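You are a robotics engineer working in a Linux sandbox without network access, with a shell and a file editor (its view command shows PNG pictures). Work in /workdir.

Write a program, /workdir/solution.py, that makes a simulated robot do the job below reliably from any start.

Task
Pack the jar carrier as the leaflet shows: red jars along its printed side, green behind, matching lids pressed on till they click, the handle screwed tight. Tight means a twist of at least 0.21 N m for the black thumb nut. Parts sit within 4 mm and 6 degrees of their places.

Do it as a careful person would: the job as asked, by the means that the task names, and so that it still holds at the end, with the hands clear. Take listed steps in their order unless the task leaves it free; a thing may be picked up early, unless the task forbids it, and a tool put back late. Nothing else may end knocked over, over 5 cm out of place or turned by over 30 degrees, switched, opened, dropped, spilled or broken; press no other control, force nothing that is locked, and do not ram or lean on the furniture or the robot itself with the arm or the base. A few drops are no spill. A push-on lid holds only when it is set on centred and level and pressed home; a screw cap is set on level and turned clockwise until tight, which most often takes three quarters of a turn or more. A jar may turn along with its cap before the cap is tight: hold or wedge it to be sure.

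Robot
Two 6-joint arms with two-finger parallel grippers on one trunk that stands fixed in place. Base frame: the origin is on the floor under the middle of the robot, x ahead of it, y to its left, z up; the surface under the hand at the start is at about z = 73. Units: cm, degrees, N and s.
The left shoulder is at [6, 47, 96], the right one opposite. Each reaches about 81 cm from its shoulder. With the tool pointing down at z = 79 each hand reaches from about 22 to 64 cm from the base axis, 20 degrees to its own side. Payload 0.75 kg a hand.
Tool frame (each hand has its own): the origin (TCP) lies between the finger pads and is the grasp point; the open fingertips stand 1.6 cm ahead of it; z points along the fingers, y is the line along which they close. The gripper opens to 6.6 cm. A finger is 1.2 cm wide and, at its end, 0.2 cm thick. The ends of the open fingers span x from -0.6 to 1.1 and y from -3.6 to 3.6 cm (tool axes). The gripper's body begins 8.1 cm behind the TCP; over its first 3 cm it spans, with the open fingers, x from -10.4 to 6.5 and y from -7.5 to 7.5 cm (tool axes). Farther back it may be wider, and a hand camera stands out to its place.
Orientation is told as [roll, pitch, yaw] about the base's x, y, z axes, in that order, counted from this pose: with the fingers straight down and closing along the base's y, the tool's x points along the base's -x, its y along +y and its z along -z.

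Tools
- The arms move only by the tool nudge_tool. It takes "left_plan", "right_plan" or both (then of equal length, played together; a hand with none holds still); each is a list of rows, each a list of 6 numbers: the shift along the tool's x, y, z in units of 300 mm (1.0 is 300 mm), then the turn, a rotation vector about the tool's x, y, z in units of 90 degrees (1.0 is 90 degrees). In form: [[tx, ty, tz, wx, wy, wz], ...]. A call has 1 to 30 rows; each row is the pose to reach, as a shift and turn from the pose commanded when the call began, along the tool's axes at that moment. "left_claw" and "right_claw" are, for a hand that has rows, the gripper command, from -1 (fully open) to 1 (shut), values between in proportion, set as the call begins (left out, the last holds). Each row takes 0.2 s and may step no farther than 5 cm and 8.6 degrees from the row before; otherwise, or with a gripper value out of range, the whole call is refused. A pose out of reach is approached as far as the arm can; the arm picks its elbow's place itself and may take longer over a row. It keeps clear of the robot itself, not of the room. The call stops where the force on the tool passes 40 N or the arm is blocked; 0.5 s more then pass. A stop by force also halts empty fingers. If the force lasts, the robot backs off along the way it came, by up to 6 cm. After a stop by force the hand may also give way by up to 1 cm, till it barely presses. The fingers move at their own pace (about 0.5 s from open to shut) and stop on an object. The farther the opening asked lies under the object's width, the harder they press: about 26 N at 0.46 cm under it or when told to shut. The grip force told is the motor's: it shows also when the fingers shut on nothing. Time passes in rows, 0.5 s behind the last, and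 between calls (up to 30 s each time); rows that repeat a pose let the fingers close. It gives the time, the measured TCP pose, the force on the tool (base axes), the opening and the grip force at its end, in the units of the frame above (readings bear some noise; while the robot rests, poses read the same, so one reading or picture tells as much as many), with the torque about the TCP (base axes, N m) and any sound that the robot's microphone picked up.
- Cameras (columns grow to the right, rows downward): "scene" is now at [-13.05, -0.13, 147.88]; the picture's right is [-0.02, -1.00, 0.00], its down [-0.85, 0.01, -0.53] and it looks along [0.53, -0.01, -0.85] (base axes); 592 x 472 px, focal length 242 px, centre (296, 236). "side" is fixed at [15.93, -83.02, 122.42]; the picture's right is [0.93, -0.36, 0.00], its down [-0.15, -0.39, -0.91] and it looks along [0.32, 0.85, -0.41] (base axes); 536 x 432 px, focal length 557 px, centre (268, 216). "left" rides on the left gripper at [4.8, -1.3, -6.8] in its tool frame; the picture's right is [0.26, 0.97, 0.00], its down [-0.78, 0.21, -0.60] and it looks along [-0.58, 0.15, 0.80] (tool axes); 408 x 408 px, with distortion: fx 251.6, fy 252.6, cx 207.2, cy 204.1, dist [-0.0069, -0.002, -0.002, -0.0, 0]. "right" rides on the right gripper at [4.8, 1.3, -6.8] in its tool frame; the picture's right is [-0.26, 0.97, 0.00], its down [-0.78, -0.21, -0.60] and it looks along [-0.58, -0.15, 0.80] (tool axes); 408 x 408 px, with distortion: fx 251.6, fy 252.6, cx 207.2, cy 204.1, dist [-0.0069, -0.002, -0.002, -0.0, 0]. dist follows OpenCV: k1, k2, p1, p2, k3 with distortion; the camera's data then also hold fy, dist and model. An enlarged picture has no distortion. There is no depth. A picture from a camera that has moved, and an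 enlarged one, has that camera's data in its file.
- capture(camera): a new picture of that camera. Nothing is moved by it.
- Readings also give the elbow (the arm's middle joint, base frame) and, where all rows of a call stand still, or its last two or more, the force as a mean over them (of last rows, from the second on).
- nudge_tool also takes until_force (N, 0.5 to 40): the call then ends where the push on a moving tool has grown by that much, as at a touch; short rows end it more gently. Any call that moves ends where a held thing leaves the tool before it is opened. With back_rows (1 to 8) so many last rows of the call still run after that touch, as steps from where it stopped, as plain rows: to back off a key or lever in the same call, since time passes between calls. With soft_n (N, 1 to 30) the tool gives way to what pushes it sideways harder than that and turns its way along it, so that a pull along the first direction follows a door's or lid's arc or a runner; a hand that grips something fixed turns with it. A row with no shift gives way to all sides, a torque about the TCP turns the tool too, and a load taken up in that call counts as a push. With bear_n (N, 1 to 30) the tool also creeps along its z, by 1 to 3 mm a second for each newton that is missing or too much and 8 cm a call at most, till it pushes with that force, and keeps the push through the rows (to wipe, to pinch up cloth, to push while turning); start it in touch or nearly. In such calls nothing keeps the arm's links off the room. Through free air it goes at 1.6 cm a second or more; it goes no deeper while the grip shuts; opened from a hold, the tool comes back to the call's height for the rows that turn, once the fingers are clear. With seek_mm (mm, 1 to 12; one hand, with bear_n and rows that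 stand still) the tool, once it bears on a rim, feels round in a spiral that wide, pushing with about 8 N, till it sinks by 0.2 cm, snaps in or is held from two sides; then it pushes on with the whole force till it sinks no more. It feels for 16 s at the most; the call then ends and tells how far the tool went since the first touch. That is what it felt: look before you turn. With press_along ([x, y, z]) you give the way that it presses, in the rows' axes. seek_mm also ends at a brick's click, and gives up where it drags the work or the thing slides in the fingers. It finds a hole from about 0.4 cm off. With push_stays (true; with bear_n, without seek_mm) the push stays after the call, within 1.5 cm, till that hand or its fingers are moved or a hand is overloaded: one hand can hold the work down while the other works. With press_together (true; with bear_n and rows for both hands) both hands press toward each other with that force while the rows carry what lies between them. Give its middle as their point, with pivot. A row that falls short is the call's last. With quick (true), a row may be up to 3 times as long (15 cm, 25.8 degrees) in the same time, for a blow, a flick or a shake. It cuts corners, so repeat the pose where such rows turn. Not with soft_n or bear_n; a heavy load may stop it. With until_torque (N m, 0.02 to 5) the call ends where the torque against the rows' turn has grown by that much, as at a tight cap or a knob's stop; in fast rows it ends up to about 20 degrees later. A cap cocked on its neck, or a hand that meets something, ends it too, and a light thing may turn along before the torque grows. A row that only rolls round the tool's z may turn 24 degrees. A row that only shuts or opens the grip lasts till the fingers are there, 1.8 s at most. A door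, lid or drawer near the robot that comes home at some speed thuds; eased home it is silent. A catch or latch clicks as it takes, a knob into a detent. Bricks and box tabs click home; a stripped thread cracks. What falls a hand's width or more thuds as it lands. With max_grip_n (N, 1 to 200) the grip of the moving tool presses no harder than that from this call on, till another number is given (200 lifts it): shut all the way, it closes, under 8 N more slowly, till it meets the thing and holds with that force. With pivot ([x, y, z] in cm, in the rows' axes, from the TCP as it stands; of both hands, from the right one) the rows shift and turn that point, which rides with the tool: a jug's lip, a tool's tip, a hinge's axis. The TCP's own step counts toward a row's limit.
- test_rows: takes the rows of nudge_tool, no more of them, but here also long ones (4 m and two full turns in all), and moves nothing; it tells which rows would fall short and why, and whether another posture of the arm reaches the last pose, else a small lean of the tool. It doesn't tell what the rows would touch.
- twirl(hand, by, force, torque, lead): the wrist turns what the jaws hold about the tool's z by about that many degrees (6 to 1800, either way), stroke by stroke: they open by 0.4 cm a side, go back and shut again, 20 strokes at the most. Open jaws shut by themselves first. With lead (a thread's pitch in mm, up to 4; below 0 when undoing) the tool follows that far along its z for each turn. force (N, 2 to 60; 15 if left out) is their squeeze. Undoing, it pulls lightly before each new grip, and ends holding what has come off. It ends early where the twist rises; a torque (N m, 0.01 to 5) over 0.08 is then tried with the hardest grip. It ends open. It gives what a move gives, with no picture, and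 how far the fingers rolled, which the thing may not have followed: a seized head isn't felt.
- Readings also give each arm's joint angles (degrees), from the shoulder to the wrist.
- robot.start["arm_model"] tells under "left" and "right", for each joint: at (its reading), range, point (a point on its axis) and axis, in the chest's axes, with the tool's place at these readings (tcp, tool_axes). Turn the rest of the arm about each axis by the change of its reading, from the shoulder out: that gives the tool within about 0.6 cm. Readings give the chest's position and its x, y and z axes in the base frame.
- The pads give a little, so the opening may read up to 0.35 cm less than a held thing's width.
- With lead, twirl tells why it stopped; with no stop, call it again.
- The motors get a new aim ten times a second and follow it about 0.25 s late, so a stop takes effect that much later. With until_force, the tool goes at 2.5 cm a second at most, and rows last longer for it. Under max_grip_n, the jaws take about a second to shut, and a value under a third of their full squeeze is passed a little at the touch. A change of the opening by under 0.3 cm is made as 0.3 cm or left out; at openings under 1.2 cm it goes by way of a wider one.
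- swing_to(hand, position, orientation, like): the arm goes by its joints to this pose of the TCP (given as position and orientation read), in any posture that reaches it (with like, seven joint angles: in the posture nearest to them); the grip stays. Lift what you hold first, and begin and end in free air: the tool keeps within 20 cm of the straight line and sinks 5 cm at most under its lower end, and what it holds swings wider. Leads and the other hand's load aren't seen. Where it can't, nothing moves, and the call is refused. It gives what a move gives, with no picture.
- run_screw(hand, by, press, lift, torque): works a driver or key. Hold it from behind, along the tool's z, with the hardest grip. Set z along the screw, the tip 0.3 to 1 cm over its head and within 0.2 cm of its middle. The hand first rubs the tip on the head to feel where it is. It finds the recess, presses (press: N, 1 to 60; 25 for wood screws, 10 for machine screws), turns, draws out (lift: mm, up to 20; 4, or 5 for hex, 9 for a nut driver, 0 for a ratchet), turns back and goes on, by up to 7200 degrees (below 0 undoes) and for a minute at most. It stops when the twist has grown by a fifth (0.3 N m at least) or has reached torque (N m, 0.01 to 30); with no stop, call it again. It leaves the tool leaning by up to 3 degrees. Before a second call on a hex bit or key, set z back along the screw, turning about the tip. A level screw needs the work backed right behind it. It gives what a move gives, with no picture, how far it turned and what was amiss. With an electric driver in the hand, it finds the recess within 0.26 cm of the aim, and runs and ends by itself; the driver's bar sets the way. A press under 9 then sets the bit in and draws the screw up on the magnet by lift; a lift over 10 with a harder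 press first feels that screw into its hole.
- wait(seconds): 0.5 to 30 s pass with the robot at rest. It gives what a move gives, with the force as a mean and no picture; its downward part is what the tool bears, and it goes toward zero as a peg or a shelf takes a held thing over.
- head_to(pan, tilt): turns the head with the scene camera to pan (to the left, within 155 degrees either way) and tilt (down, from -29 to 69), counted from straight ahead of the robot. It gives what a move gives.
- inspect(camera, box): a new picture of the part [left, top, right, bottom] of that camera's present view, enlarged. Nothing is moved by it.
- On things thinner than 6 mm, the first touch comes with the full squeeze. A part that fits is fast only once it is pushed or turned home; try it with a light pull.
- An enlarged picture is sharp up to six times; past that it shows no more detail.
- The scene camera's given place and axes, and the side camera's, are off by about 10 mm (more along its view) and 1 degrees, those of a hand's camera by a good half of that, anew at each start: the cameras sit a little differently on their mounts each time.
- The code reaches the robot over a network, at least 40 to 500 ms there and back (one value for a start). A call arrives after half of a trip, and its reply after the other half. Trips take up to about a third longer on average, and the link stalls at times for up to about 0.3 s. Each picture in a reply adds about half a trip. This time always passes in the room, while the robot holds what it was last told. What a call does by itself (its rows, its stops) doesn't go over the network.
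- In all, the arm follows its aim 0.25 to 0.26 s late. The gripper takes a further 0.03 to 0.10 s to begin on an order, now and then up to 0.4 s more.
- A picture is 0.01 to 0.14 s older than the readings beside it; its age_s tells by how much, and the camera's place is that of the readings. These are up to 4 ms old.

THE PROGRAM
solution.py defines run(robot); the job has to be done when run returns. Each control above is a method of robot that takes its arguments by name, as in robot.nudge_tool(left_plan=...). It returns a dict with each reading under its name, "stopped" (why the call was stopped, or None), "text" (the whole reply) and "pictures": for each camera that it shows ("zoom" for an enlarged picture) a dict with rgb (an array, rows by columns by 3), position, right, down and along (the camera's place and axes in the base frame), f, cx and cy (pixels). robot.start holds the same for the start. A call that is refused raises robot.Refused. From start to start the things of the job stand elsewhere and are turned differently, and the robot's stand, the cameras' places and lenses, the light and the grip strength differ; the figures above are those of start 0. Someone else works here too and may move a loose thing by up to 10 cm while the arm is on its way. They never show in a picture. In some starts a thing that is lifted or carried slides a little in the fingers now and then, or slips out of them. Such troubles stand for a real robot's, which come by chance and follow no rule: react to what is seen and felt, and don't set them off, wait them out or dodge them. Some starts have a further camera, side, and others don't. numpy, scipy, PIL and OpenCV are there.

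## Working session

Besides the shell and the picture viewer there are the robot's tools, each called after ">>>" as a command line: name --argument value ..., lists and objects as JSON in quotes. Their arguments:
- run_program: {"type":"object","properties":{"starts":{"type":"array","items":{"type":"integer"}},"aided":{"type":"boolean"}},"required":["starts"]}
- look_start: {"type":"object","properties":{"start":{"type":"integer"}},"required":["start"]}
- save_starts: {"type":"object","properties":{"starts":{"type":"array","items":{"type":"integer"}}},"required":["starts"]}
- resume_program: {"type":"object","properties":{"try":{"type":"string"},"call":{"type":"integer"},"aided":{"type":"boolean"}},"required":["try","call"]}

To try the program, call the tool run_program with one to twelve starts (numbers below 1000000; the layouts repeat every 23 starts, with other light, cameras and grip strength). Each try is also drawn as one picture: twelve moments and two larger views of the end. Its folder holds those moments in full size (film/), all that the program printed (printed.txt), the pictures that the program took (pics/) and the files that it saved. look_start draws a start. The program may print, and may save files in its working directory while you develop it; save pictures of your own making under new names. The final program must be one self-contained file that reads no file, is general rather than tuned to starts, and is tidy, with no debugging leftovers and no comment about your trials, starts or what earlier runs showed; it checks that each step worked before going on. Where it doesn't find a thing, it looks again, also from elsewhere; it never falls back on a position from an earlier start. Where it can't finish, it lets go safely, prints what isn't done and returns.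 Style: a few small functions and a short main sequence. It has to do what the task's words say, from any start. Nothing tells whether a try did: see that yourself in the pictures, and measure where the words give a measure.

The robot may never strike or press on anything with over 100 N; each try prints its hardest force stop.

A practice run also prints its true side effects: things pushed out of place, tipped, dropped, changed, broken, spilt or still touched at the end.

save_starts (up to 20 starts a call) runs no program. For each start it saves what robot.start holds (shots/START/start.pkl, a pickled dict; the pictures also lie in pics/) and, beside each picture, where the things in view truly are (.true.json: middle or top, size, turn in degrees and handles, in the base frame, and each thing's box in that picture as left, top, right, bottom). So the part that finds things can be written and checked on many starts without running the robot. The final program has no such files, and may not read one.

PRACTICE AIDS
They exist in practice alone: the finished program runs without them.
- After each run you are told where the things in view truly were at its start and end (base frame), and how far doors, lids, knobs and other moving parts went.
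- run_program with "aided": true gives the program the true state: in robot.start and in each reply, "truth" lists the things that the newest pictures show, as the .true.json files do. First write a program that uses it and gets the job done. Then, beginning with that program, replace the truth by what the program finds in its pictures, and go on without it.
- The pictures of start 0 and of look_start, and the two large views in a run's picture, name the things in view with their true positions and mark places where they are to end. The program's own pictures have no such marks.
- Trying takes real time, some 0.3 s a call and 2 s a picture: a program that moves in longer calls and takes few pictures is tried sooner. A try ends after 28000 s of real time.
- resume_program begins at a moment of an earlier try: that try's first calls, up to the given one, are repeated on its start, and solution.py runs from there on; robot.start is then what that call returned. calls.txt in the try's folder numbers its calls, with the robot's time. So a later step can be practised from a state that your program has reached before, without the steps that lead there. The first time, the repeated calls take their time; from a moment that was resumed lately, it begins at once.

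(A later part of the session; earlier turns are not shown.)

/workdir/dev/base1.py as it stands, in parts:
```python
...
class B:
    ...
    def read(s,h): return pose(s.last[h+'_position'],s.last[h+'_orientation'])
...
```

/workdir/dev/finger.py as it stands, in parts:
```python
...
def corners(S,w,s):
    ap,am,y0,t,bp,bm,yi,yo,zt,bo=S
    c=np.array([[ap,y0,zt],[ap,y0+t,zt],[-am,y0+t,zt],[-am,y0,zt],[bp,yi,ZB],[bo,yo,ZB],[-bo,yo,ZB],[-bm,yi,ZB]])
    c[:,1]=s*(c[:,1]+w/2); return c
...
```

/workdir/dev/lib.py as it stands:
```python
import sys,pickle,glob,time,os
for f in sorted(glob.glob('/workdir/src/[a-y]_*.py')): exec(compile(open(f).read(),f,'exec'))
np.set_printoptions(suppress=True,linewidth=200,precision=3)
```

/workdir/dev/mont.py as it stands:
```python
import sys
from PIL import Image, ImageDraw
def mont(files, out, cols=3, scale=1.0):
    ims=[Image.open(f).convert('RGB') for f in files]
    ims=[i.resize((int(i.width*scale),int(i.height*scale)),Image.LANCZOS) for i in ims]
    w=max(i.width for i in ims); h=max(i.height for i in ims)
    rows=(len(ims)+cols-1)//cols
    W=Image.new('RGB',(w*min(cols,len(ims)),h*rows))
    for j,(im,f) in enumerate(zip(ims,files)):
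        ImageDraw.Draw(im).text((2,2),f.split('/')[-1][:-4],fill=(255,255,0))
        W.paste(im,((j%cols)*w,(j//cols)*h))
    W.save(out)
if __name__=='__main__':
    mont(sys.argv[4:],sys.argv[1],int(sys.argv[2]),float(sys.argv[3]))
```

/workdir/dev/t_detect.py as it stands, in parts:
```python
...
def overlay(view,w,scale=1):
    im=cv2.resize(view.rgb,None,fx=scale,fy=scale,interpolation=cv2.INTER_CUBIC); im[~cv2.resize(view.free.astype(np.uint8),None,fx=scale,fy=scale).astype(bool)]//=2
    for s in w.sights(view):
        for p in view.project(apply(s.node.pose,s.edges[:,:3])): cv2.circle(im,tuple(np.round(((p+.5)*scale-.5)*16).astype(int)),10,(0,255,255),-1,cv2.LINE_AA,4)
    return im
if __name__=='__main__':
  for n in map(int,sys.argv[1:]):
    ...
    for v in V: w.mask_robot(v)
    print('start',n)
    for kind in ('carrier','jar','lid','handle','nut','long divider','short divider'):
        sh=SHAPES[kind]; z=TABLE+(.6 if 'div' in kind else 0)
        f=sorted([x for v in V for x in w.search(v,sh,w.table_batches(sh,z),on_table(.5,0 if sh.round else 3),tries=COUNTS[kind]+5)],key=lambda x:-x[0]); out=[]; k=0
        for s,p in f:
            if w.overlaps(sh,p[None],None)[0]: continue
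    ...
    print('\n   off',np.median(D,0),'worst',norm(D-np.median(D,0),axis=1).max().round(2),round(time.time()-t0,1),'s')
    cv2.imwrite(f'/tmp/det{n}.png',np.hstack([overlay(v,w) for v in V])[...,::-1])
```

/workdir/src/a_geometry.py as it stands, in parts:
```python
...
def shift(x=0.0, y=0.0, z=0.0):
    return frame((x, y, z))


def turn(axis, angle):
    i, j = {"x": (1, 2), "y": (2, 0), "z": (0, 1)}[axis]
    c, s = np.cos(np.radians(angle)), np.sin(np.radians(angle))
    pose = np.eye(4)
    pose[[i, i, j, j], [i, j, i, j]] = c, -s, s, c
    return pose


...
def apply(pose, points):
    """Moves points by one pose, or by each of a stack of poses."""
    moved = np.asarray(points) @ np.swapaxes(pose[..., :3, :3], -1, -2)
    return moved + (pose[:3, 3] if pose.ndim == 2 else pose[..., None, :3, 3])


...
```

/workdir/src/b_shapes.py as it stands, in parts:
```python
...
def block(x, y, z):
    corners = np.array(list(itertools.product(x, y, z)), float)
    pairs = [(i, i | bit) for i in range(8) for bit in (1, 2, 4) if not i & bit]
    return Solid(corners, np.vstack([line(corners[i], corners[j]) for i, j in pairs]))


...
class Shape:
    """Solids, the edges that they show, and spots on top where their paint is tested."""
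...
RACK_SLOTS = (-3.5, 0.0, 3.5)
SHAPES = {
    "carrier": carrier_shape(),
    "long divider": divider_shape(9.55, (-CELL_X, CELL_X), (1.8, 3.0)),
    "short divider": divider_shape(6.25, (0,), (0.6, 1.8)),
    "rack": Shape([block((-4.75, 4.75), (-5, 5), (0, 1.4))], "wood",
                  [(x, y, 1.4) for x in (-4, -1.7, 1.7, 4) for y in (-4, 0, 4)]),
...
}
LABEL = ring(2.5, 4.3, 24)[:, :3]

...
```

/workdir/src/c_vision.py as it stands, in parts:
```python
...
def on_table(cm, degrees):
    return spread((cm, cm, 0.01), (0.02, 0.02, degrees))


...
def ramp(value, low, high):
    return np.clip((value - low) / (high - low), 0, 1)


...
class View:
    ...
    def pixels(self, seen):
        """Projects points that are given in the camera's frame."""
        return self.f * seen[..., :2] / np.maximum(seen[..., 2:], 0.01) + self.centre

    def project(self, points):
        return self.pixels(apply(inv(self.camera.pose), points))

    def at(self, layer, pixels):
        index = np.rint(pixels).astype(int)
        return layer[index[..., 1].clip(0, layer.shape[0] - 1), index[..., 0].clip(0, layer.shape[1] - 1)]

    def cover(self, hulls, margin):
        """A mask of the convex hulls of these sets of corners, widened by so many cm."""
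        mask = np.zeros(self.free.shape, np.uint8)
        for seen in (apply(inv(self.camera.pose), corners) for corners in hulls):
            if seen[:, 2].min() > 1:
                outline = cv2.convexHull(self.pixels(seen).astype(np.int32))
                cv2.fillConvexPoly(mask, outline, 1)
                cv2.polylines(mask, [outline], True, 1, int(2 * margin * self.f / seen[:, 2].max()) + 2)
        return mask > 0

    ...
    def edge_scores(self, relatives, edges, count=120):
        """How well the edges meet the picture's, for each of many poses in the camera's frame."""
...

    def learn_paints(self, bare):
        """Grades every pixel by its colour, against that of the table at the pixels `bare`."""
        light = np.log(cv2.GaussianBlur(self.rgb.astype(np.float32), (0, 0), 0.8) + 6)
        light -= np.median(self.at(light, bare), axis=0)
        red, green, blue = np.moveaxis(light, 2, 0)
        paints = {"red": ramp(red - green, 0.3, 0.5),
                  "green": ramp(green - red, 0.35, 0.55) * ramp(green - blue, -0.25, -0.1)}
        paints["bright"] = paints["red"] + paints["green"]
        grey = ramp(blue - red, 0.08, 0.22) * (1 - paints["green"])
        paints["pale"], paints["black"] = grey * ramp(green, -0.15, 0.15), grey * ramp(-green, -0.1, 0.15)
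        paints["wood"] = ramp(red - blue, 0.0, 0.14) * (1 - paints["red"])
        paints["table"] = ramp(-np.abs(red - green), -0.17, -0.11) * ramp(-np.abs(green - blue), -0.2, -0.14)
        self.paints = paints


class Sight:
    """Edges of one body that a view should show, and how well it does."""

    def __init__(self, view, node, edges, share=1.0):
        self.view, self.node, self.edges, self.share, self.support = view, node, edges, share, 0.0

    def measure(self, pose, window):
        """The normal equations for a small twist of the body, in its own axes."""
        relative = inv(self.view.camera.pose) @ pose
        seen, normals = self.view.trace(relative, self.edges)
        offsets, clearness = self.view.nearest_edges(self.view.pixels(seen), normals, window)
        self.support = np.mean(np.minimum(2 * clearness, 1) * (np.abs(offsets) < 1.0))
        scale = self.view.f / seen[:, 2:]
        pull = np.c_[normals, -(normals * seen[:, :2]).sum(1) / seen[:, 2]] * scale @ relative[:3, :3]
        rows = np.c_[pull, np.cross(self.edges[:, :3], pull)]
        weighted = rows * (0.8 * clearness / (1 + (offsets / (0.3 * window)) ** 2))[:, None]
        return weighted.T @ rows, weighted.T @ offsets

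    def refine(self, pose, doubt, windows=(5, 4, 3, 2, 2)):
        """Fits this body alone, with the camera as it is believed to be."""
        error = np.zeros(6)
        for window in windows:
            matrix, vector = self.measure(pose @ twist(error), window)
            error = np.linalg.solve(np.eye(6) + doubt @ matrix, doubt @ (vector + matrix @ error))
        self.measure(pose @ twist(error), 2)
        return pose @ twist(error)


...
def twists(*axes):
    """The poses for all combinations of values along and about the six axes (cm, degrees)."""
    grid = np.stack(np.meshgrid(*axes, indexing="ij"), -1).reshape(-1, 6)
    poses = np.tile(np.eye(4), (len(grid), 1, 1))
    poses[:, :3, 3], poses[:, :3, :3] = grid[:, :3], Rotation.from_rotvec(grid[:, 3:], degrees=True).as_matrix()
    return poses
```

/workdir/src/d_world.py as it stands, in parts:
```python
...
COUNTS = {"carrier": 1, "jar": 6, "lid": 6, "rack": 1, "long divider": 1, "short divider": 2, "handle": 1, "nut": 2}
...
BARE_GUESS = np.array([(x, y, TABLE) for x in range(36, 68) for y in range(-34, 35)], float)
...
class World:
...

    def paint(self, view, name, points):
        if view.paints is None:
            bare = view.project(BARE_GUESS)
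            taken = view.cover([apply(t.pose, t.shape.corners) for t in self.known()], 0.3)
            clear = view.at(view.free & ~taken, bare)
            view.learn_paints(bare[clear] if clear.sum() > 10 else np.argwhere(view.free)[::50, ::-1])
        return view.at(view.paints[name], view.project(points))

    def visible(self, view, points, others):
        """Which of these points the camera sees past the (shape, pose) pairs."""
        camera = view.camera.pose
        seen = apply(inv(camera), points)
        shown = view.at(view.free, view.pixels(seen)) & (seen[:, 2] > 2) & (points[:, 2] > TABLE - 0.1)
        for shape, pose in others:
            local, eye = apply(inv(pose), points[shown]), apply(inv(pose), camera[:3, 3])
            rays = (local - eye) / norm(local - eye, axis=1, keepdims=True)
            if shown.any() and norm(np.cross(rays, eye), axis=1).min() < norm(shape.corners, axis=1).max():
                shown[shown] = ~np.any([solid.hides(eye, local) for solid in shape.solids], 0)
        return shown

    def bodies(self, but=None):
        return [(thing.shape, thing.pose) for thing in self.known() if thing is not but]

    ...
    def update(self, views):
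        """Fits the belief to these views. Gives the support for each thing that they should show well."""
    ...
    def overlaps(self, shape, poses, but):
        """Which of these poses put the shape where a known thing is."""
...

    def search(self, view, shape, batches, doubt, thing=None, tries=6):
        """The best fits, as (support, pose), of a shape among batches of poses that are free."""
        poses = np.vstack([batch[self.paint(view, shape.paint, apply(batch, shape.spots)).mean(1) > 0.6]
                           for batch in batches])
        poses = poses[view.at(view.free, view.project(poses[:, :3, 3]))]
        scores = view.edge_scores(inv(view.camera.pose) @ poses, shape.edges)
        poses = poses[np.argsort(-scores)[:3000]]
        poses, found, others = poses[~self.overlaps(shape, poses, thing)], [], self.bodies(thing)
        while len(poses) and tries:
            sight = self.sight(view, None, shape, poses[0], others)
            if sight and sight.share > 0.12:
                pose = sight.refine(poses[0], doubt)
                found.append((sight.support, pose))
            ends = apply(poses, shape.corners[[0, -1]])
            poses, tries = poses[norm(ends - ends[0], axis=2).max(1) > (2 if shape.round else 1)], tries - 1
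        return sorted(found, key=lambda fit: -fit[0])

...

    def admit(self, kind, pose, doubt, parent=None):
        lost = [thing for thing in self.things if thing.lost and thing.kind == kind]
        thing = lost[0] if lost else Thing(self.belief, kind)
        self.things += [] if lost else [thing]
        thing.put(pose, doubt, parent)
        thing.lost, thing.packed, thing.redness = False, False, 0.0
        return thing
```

View /tmp/a.png

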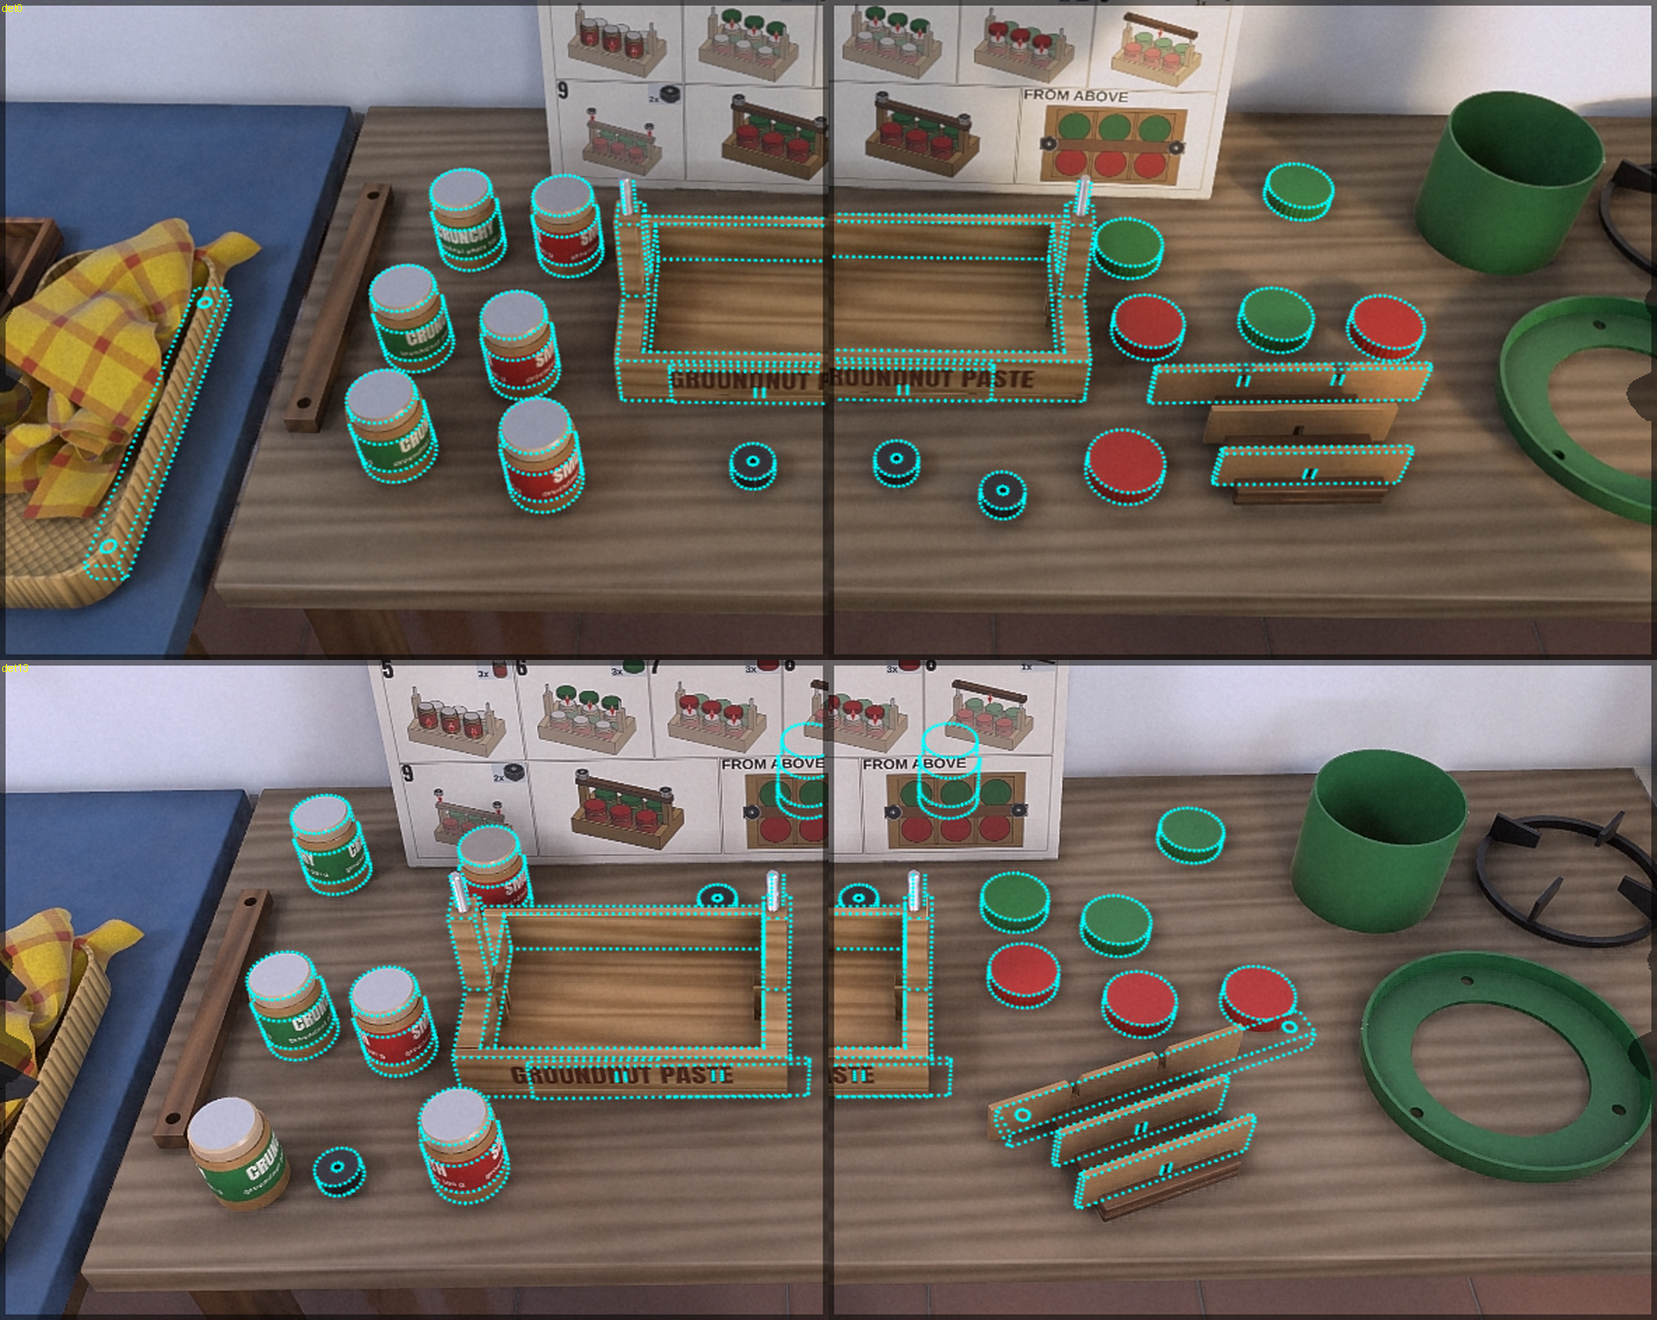

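```bash
cd /workdir; python3 - <<'E'
s=open('src/c_vision.py').read()
a=s.index('    def learn_paints'); b=s.index('class Sight')
s=s[:a]+'''    def learn_paints(self, bare, scale):
        """Grades every pixel by its colour against the table's, which shows at the pixels `bare`.
        The table's hue is followed as the light changes it over about `scale` pixels."""
        light = np.log(cv2.GaussianBlur(self.rgb.astype(np.float32), (0, 0), 0.8) + 6)
        red, green, blue = np.moveaxis(light - np.median(self.at(light, bare), axis=0), 2, 0)
        hue = np.dstack([red - green, green - blue])
        small, table = cv2.resize(hue, None, fx=0.25, fy=0.25, interpolation=cv2.INTER_AREA), 0
        for _ in range(4):
            alike = np.exp(-((small - table) ** 2).sum(2, keepdims=True) / 0.06 ** 2)
            sums = cv2.GaussianBlur(np.dstack([small * alike, alike]), (0, 0), scale / 4)
            table = sums[..., :2] / (sums[..., 2:] + 0.01)
        redder, yellower = np.moveaxis(hue - cv2.resize(table, hue.shape[1::-1]), 2, 0)
        warmer, off = redder + yellower, np.hypot(redder, yellower)
        paints = {"red": ramp(redder, 0.3, 0.5), "green": ramp(-redder, 0.35, 0.55) * ramp(yellower, -0.25, -0.1),
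                  "table": ramp(-off, -0.11, -0.06), "foreign": ramp(off, 0.17, 0.23)}
        grey = ramp(-warmer, 0.08, 0.2) * (1 - paints["green"])
        paints.update(bright=paints["red"] + paints["green"], wood=ramp(warmer, 0.03, 0.12) * (1 - paints["red"]),
                      pale=grey * ramp(green, -0.15, 0.15), black=grey * ramp(-green, -0.1, 0.15))
        self.paints = paints


'''+s[b:]
s=s.replace("int(2 * margin * self.f / seen[:, 2].max()) + 2)","int(2 * margin * self.f / seen[:, 2].max()) + 1)")
open('src/c_vision.py','w').write(s)
s=open('src/d_world.py').read()
a=s.index('    def paint(self'); b=s.index('    def visible')
s=s[:a]+'''    def explained(self, view, but=None, margin=0.2):
        """A mask of the pixels that known things account for."""
        return view.cover([apply(pose, solid.corners) for shape, pose in self.bodies(but) for solid in shape.solids],
                          margin)

    def paints(self, view):
        if view.paints is None:
            bare = view.project(BARE_GUESS)
            clear = view.at(view.free & ~self.explained(view), bare)
            view.learn_paints(bare[clear] if clear.sum() > 10 else np.argwhere(view.free)[::50, ::-1],
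                              4 * view.f / (view.camera.pose[2, 3] - TABLE))
        return view.paints

    def paint(self, view, name, points):
        return view.at(self.paints(view)[name], view.project(points))

'''+s[b:]
a=s.index('    def search(self'); b=s.index('    def admit')
s=s[:a]+'''    def best_fits(self, view, shape, poses, doubt, thing=None, tries=6):
        """The best distinct fits, as (support, pose), of a shape among these poses."""
        poses = poses[np.argsort(-view.edge_scores(inv(view.camera.pose) @ poses, shape.edges))[:3000]]
        fits, others = [], self.bodies(thing)
        while len(poses) and tries:
            sight = self.sight(view, None, shape, poses[0], others)
            if sight and sight.share > 0.12:
                pose = sight.refine(poses[0], doubt)
                fits.append((sight.support, pose))
            ends = apply(poses, shape.corners[[0, -1]])
            poses, tries = poses[norm(ends - ends[0], axis=2).max(1) > (2 if shape.round else 1)], tries - 1
        return sorted(fits, key=lambda fit: -fit[0])

    def likely_poses(self, view, shape, z):
        """Poses all over the table where the shape's paint shows and no known thing stands."""
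        step = 0.35 if shape.round else 0.5
        fresh = self.paints(view)[shape.paint] * view.free * np.where(self.explained(view), 0.55, 1)
        near = cv2.blur(self.paints(view)["table"], (int(8 * view.f / (view.camera.pose[2, 3] - TABLE)),) * 2)
        grid = twists(np.arange(29, 80, step), np.arange(-48, 48, step), z, 0, 0, 0)
        middle = view.project(grid[:, :3, 3] + shape.spots.mean(0))
        grid = grid[(view.at(cv2.blur(fresh, (7, 7)), middle) > 0.25) & (view.at(near, view.project(grid[:, :3, 3])) > 0.03)]
        turned = (grid @ turn("z", yaw) for yaw in ([0] if shape.round else np.arange(-90, 90, 3)))
        poses = np.vstack([p[view.at(fresh, view.project(apply(p, shape.spots))).mean(1) > 0.6] for p in turned])
        return poses[~self.overlaps(shape, poses, None)]

    def stands_out(self, view, shape, pose):
        """From 0 to 1: whether the shape there covers pixels of its own and has bare table around it."""
        hulls, unexplained = [apply(pose, solid.corners) for solid in shape.solids], ~self.explained(view)
        body = view.cover(hulls, 0) & view.free
        halo = view.cover(hulls, 0.9) & ~view.cover(hulls, 0.25) & view.free & unexplained
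        if not body.any() or not halo.any():
            return 0.0
        return ramp(unexplained[body].mean(), 0.15, 0.4) * ramp(self.paints(view)["table"][halo].mean(), 0, 0.5)

    def discover(self, views, shape, z=TABLE, count=1):
        """Looks all over the table for a shape. Gives (merit, pose) of the likeliest places, the best first."""
        doubt = on_table(0.5, 0 if shape.round else 3)
        found = [(support * self.stands_out(view, shape, pose), pose) for view in views for support, pose in
                 self.best_fits(view, shape, self.likely_poses(view, shape, z), doubt, tries=2 * count + 8)]
        return sorted(found, key=lambda fit: -fit[0])

'''+s[b:]
open('src/d_world.py','w').write(s)
s=open('src/b_shapes.py').read()
s=s.replace('LABEL = ring','''RACKED = [(kind, shift(x, 0, 0.6)) for kind, x in zip(("short divider", "short divider", "long divider"), RACK_SLOTS)]
FULL_RACK = Shape(SHAPES["rack"].solids + [block(*(np.sort(apply(place, SHAPES[kind].corners), 0)[[0, -1]].T))
                                           for kind, place in RACKED], "wood",
                  np.vstack([apply(place, SHAPES[kind].spots[1::2]) for kind, place in RACKED]))
LABEL = ring''')
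open('src/b_shapes.py','w').write(s)
s=open('dev/t_detect.py').read()
a=s.index("    for kind in ('carrier'"); b=s.index("        for s,p in f:")
s=s[:a]+'''    for kind in ('carrier','lid','jar','rack','handle','nut'):
        sh=FULL_RACK if kind=='rack' else SHAPES[kind]
        f=w.discover(V,sh,count=COUNTS[kind]); out=[]; k=0
'''+s[b:]
s=s.replace("            k+=1","            if k==0 and kind=='rack':\n                for kd,pl in RACKED: w.admit(kd,pl,on_table(.2,1),w.things[-1] if w.things[-1].kind=='rack' else w.things[-1].parent)\n            k+=1")
s=s.replace("    print('start',n)","    print(n,end=' ')").replace("'\\n   off'","'off'")
s=s.replace("if __name__","def pv(v): return np.hstack([(255*np.dstack([v.paints[k] for k in ks])).clip(0,255).astype(np.uint8) for ks in(('wood','table','pale'),)])\nif __name__").replace("[overlay(v,w) for v in V]","[overlay(v,w)[60:] for v in V]+[pv(v)[60:] for v in V]")
open('dev/t_detect.py','w').write(s)
E
(python3 dev/t_detect.py 0 1 2 3 4 5 6 7 8 9 > /tmp/o1 2>&1 &  python3 dev/t_detect.py 10 11 12 13 14 15 16 17 18 19 > /tmp/o2 2>&1; wait); cat /tmp/o1 /tmp/o2 | sed 's/0\././g'
```

```text
0 carri .43 |.35@48,-21; lid 1.00 1.00 1.00 .97 .96 .95 |.83@50,17; jar .87 .83 .80 .73 .72 .72 |.44@66,16; rack .90 |.75@43,-27; handl .56 |.47@30,19; nut .98 .98 |.39@47,-41; off [-.232 -.625] worst 6.84 5.3 s
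1 carri .82; lid 1.00 1.00 1.00 .99 .99 .99 |.85@63,20; jar .88 .88 .86 .86 .84 .53 |.33@69,-15; rack .65 |.61@34,-24; handl .48 |.48@41,-26; nut .98 .97 |.28@74,4; off [-.761 -.639] worst 4.25 4.4 s
2 carri .34 |.32@34,-32; lid .85 .81 .80 .78 .73 .73 |.68@50,28; jar .91 .89 .86 .78 .68 .36 |.34@65,20; rack .62 |.57@34,-26; handl .82 |.55@51,-8; nut .85 .45 |.28@71,5; off [-2.751  2.36 ] worst 12.27 7.6 s
3 carri .48 |.18@49,34; lid 1.00 1.00 1.00 .99 .99 .97 |.77@70,18; jar .91 .90 .90 .89 .86 .82 |.39@63,-29; rack .92 |.61@39,-32; handl .90 |.50@30,-1; nut .95 .95 |.27@41,-43; off [-.978 -.995] worst 3.61 3.6 s
4 carri .44; lid 1.00 1.00 .99 .99 .97 .88 |.80@62,3; jar .89 .89 .88 .87 .53 .45 |.40@65,-5; rack .92 |.79@39,-31; handl .95 |.59@29,19; nut .98 .95 |.29@57,34; off [-1.5   -1.545] worst 9.74 5.9 s
5 carri .57 |.31@50,-20; lid .92 .85 .84 .81 .77 .77 |.77@58,-7; jar .77 .76 .69 .66 .66 .37 |.34@71,-15; rack .54 |.51@46,-18; handl .59 |.54@61,21; nut .98 .97 |.44@60,46; off [1.782 .47 ] worst 8.94 4.8 s
6 carri .50 |.23@45,46; lid .81 .65 .38 .29 .23 .19 |.16@74,-12; jar .47 .20 .18 .12 .11 .05 |.05@79,-10; rack .40 |.39@44,-31; handl .39 |.13@47,45; nut 1.00 .97 |.57@52,29; off [2.146 .449] worst 13.07 3.8 s
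7 carri .82; lid .99 .99 .97 .97 .96 .93 |.83@51,13; jar .93 .89 .89 .88 .88 .55 |.34@64,20; rack .93 |.70@41,-30; handl .86 |.41@44,-26; nut .98 .93 |.39@71,3; off [-1.418 -2.086] worst 3.88 3.9 s
8 carri .44 |.10@50,47; lid .93 .81 .81 .79 .74 .74 |.73@54,-23; jar .87 .81 .79 .53 .25 .24 |.23@75,6; rack .61 |.59@45,-36; handl .83 |.39@49,-33; nut .98 .95 |.34@53,-38; off [ 2.055 -.791] worst 9.99 4.0 s
9 carri .45 |.34@37,-27; lid 1.00 .99 .97 .97 .97 .96 |.77@67,30; jar .75 .62 .60 .58 .57 .40 |.34@75,-17; rack .90 |.64@41,-24; handl .82 |.66@45,-25; nut .98 .98 |.39@77,9; off [2.517 .472] worst 6.53 4.7 s
10 carri .64 |.17@47,41; lid 1.00 1.00 .99 .97 .97 .93 |.73@48,16; jar .91 .87 .85 .84 .84 .83 |.45@62,14; rack .82 |.67@39,-28; handl .83 |.45@45,-25; nut .90 .85 |.37@70,-4; off [-2.577 -.567] worst 6.99 5.5 s
11 carri .58; lid 1.00 .99 .99 .97 .97 .97 |.71@53,26; jar .90 .86 .81 .65 .50 .49 |.38@66,-13; rack .88 |.61@40,-17; handl .50 |.49@44,-16; nut .98 .92 |.48@35,43; off [-.367 -.285] worst 5.14 4.2 s
12 carri .55; lid .91 .87 .85 .85 .81 .80 |.57@69,30; jar .69 .66 .65 .65 .65 .64 |.32@71,-1; rack .76 |.62@43,-20; handl .77 |.48@32,9; nut .83 .80 |.31@34,38; off [ 1.454 -.316] worst 3.81 5.1 s
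13 carri .53 |.28@43,-18; lid 1.00 1.00 .99 .99 .99 .96 |.66@48,26; jar .90 .90 .88 .82 .52 .38 |.36@62,21; rack .93 |.75@41,-17; handl .82 |.72@61,12; nut .89 .65 |.33@69,42; off [-1.133 -1.152] worst 13.63 4.4 s
14 carri .45; lid 1.00 .99 .99 .99 .97 .97 |.79@54,18; jar .94 .91 .89 .87 .84 .83 |.35@71,-40; rack .81 |.71@44,-26; handl .92 |.53@30,6; nut .98 .95 |.55@67,13; off [-.711  .491] worst 3.56 5.8 s
15 carri .63; lid .88 .84 .83 .79 .79 .76 |.75@58,24; jar .91 .85 .81 .75 .50 .41 |.32@76,-18; rack .68 |.50@43,-12; handl .41 |.38@32,10; nut .98 .97 |.41@45,43; off [ 2.467 -1.328] worst 4.06 4.7 s
16 carri .60; lid .85 .80 .76 .72 .69 .68 |.54@52,16; jar .74 .72 .65 .65 .56 .45 |.38@68,-18; rack .64 |.51@40,-21; handl .84 |.65@59,-2; nut .91 .82 |.37@67,35; off [-1.58   1.277] worst 7.67 6.3 s
17 carri .83; lid 1.00 1.00 1.00 .99 .97 .83 |.80@52,-35; jar .90 .87 .72 .67 .65 .26 |.24@72,-40; rack .92 |.66@42,-28; handl .96 |.46@47,-28; nut 1.00 .98 |.37@62,36; off [-2.368  1.135] worst 9.65 5.0 s
18 carri .83; lid 1.00 1.00 1.00 .99 .99 .95 |.59@53,24; jar .93 .91 .90 .88 .75 .75 |.38@72,-29; rack .90 |.61@38,-30; handl .93 |.37@49,-28; nut .97 .95 |.48@74,-4; off [ .806 -2.236] worst 4.11 4.8 s
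19 carri .36 |.19@44,46; lid 1.00 .99 .99 .97 .96 .96 |.76@43,19; jar .87 .73 .70 .36 .36 .32 |.22@72,-38; rack .89 |.60@42,-30; handl .46 |.19@44,44; nut .95 .30 |.28@50,37; off [-.532  2.4  ] worst 7.88 5.0 s
```

```bash
cd /workdir; sed -i 's/w.admit(kd,pl,on_table/w.admit(kd,p@pl,on_table/' dev/t_detect.py; python3 dev/t_detect.py 0 6 19 >/dev/null; python3 dev/mont.py /tmp/a.png 1 .85 /tmp/det0.png /tmp/det6.png /tmp/det19.png
```

```text
(no output)
```

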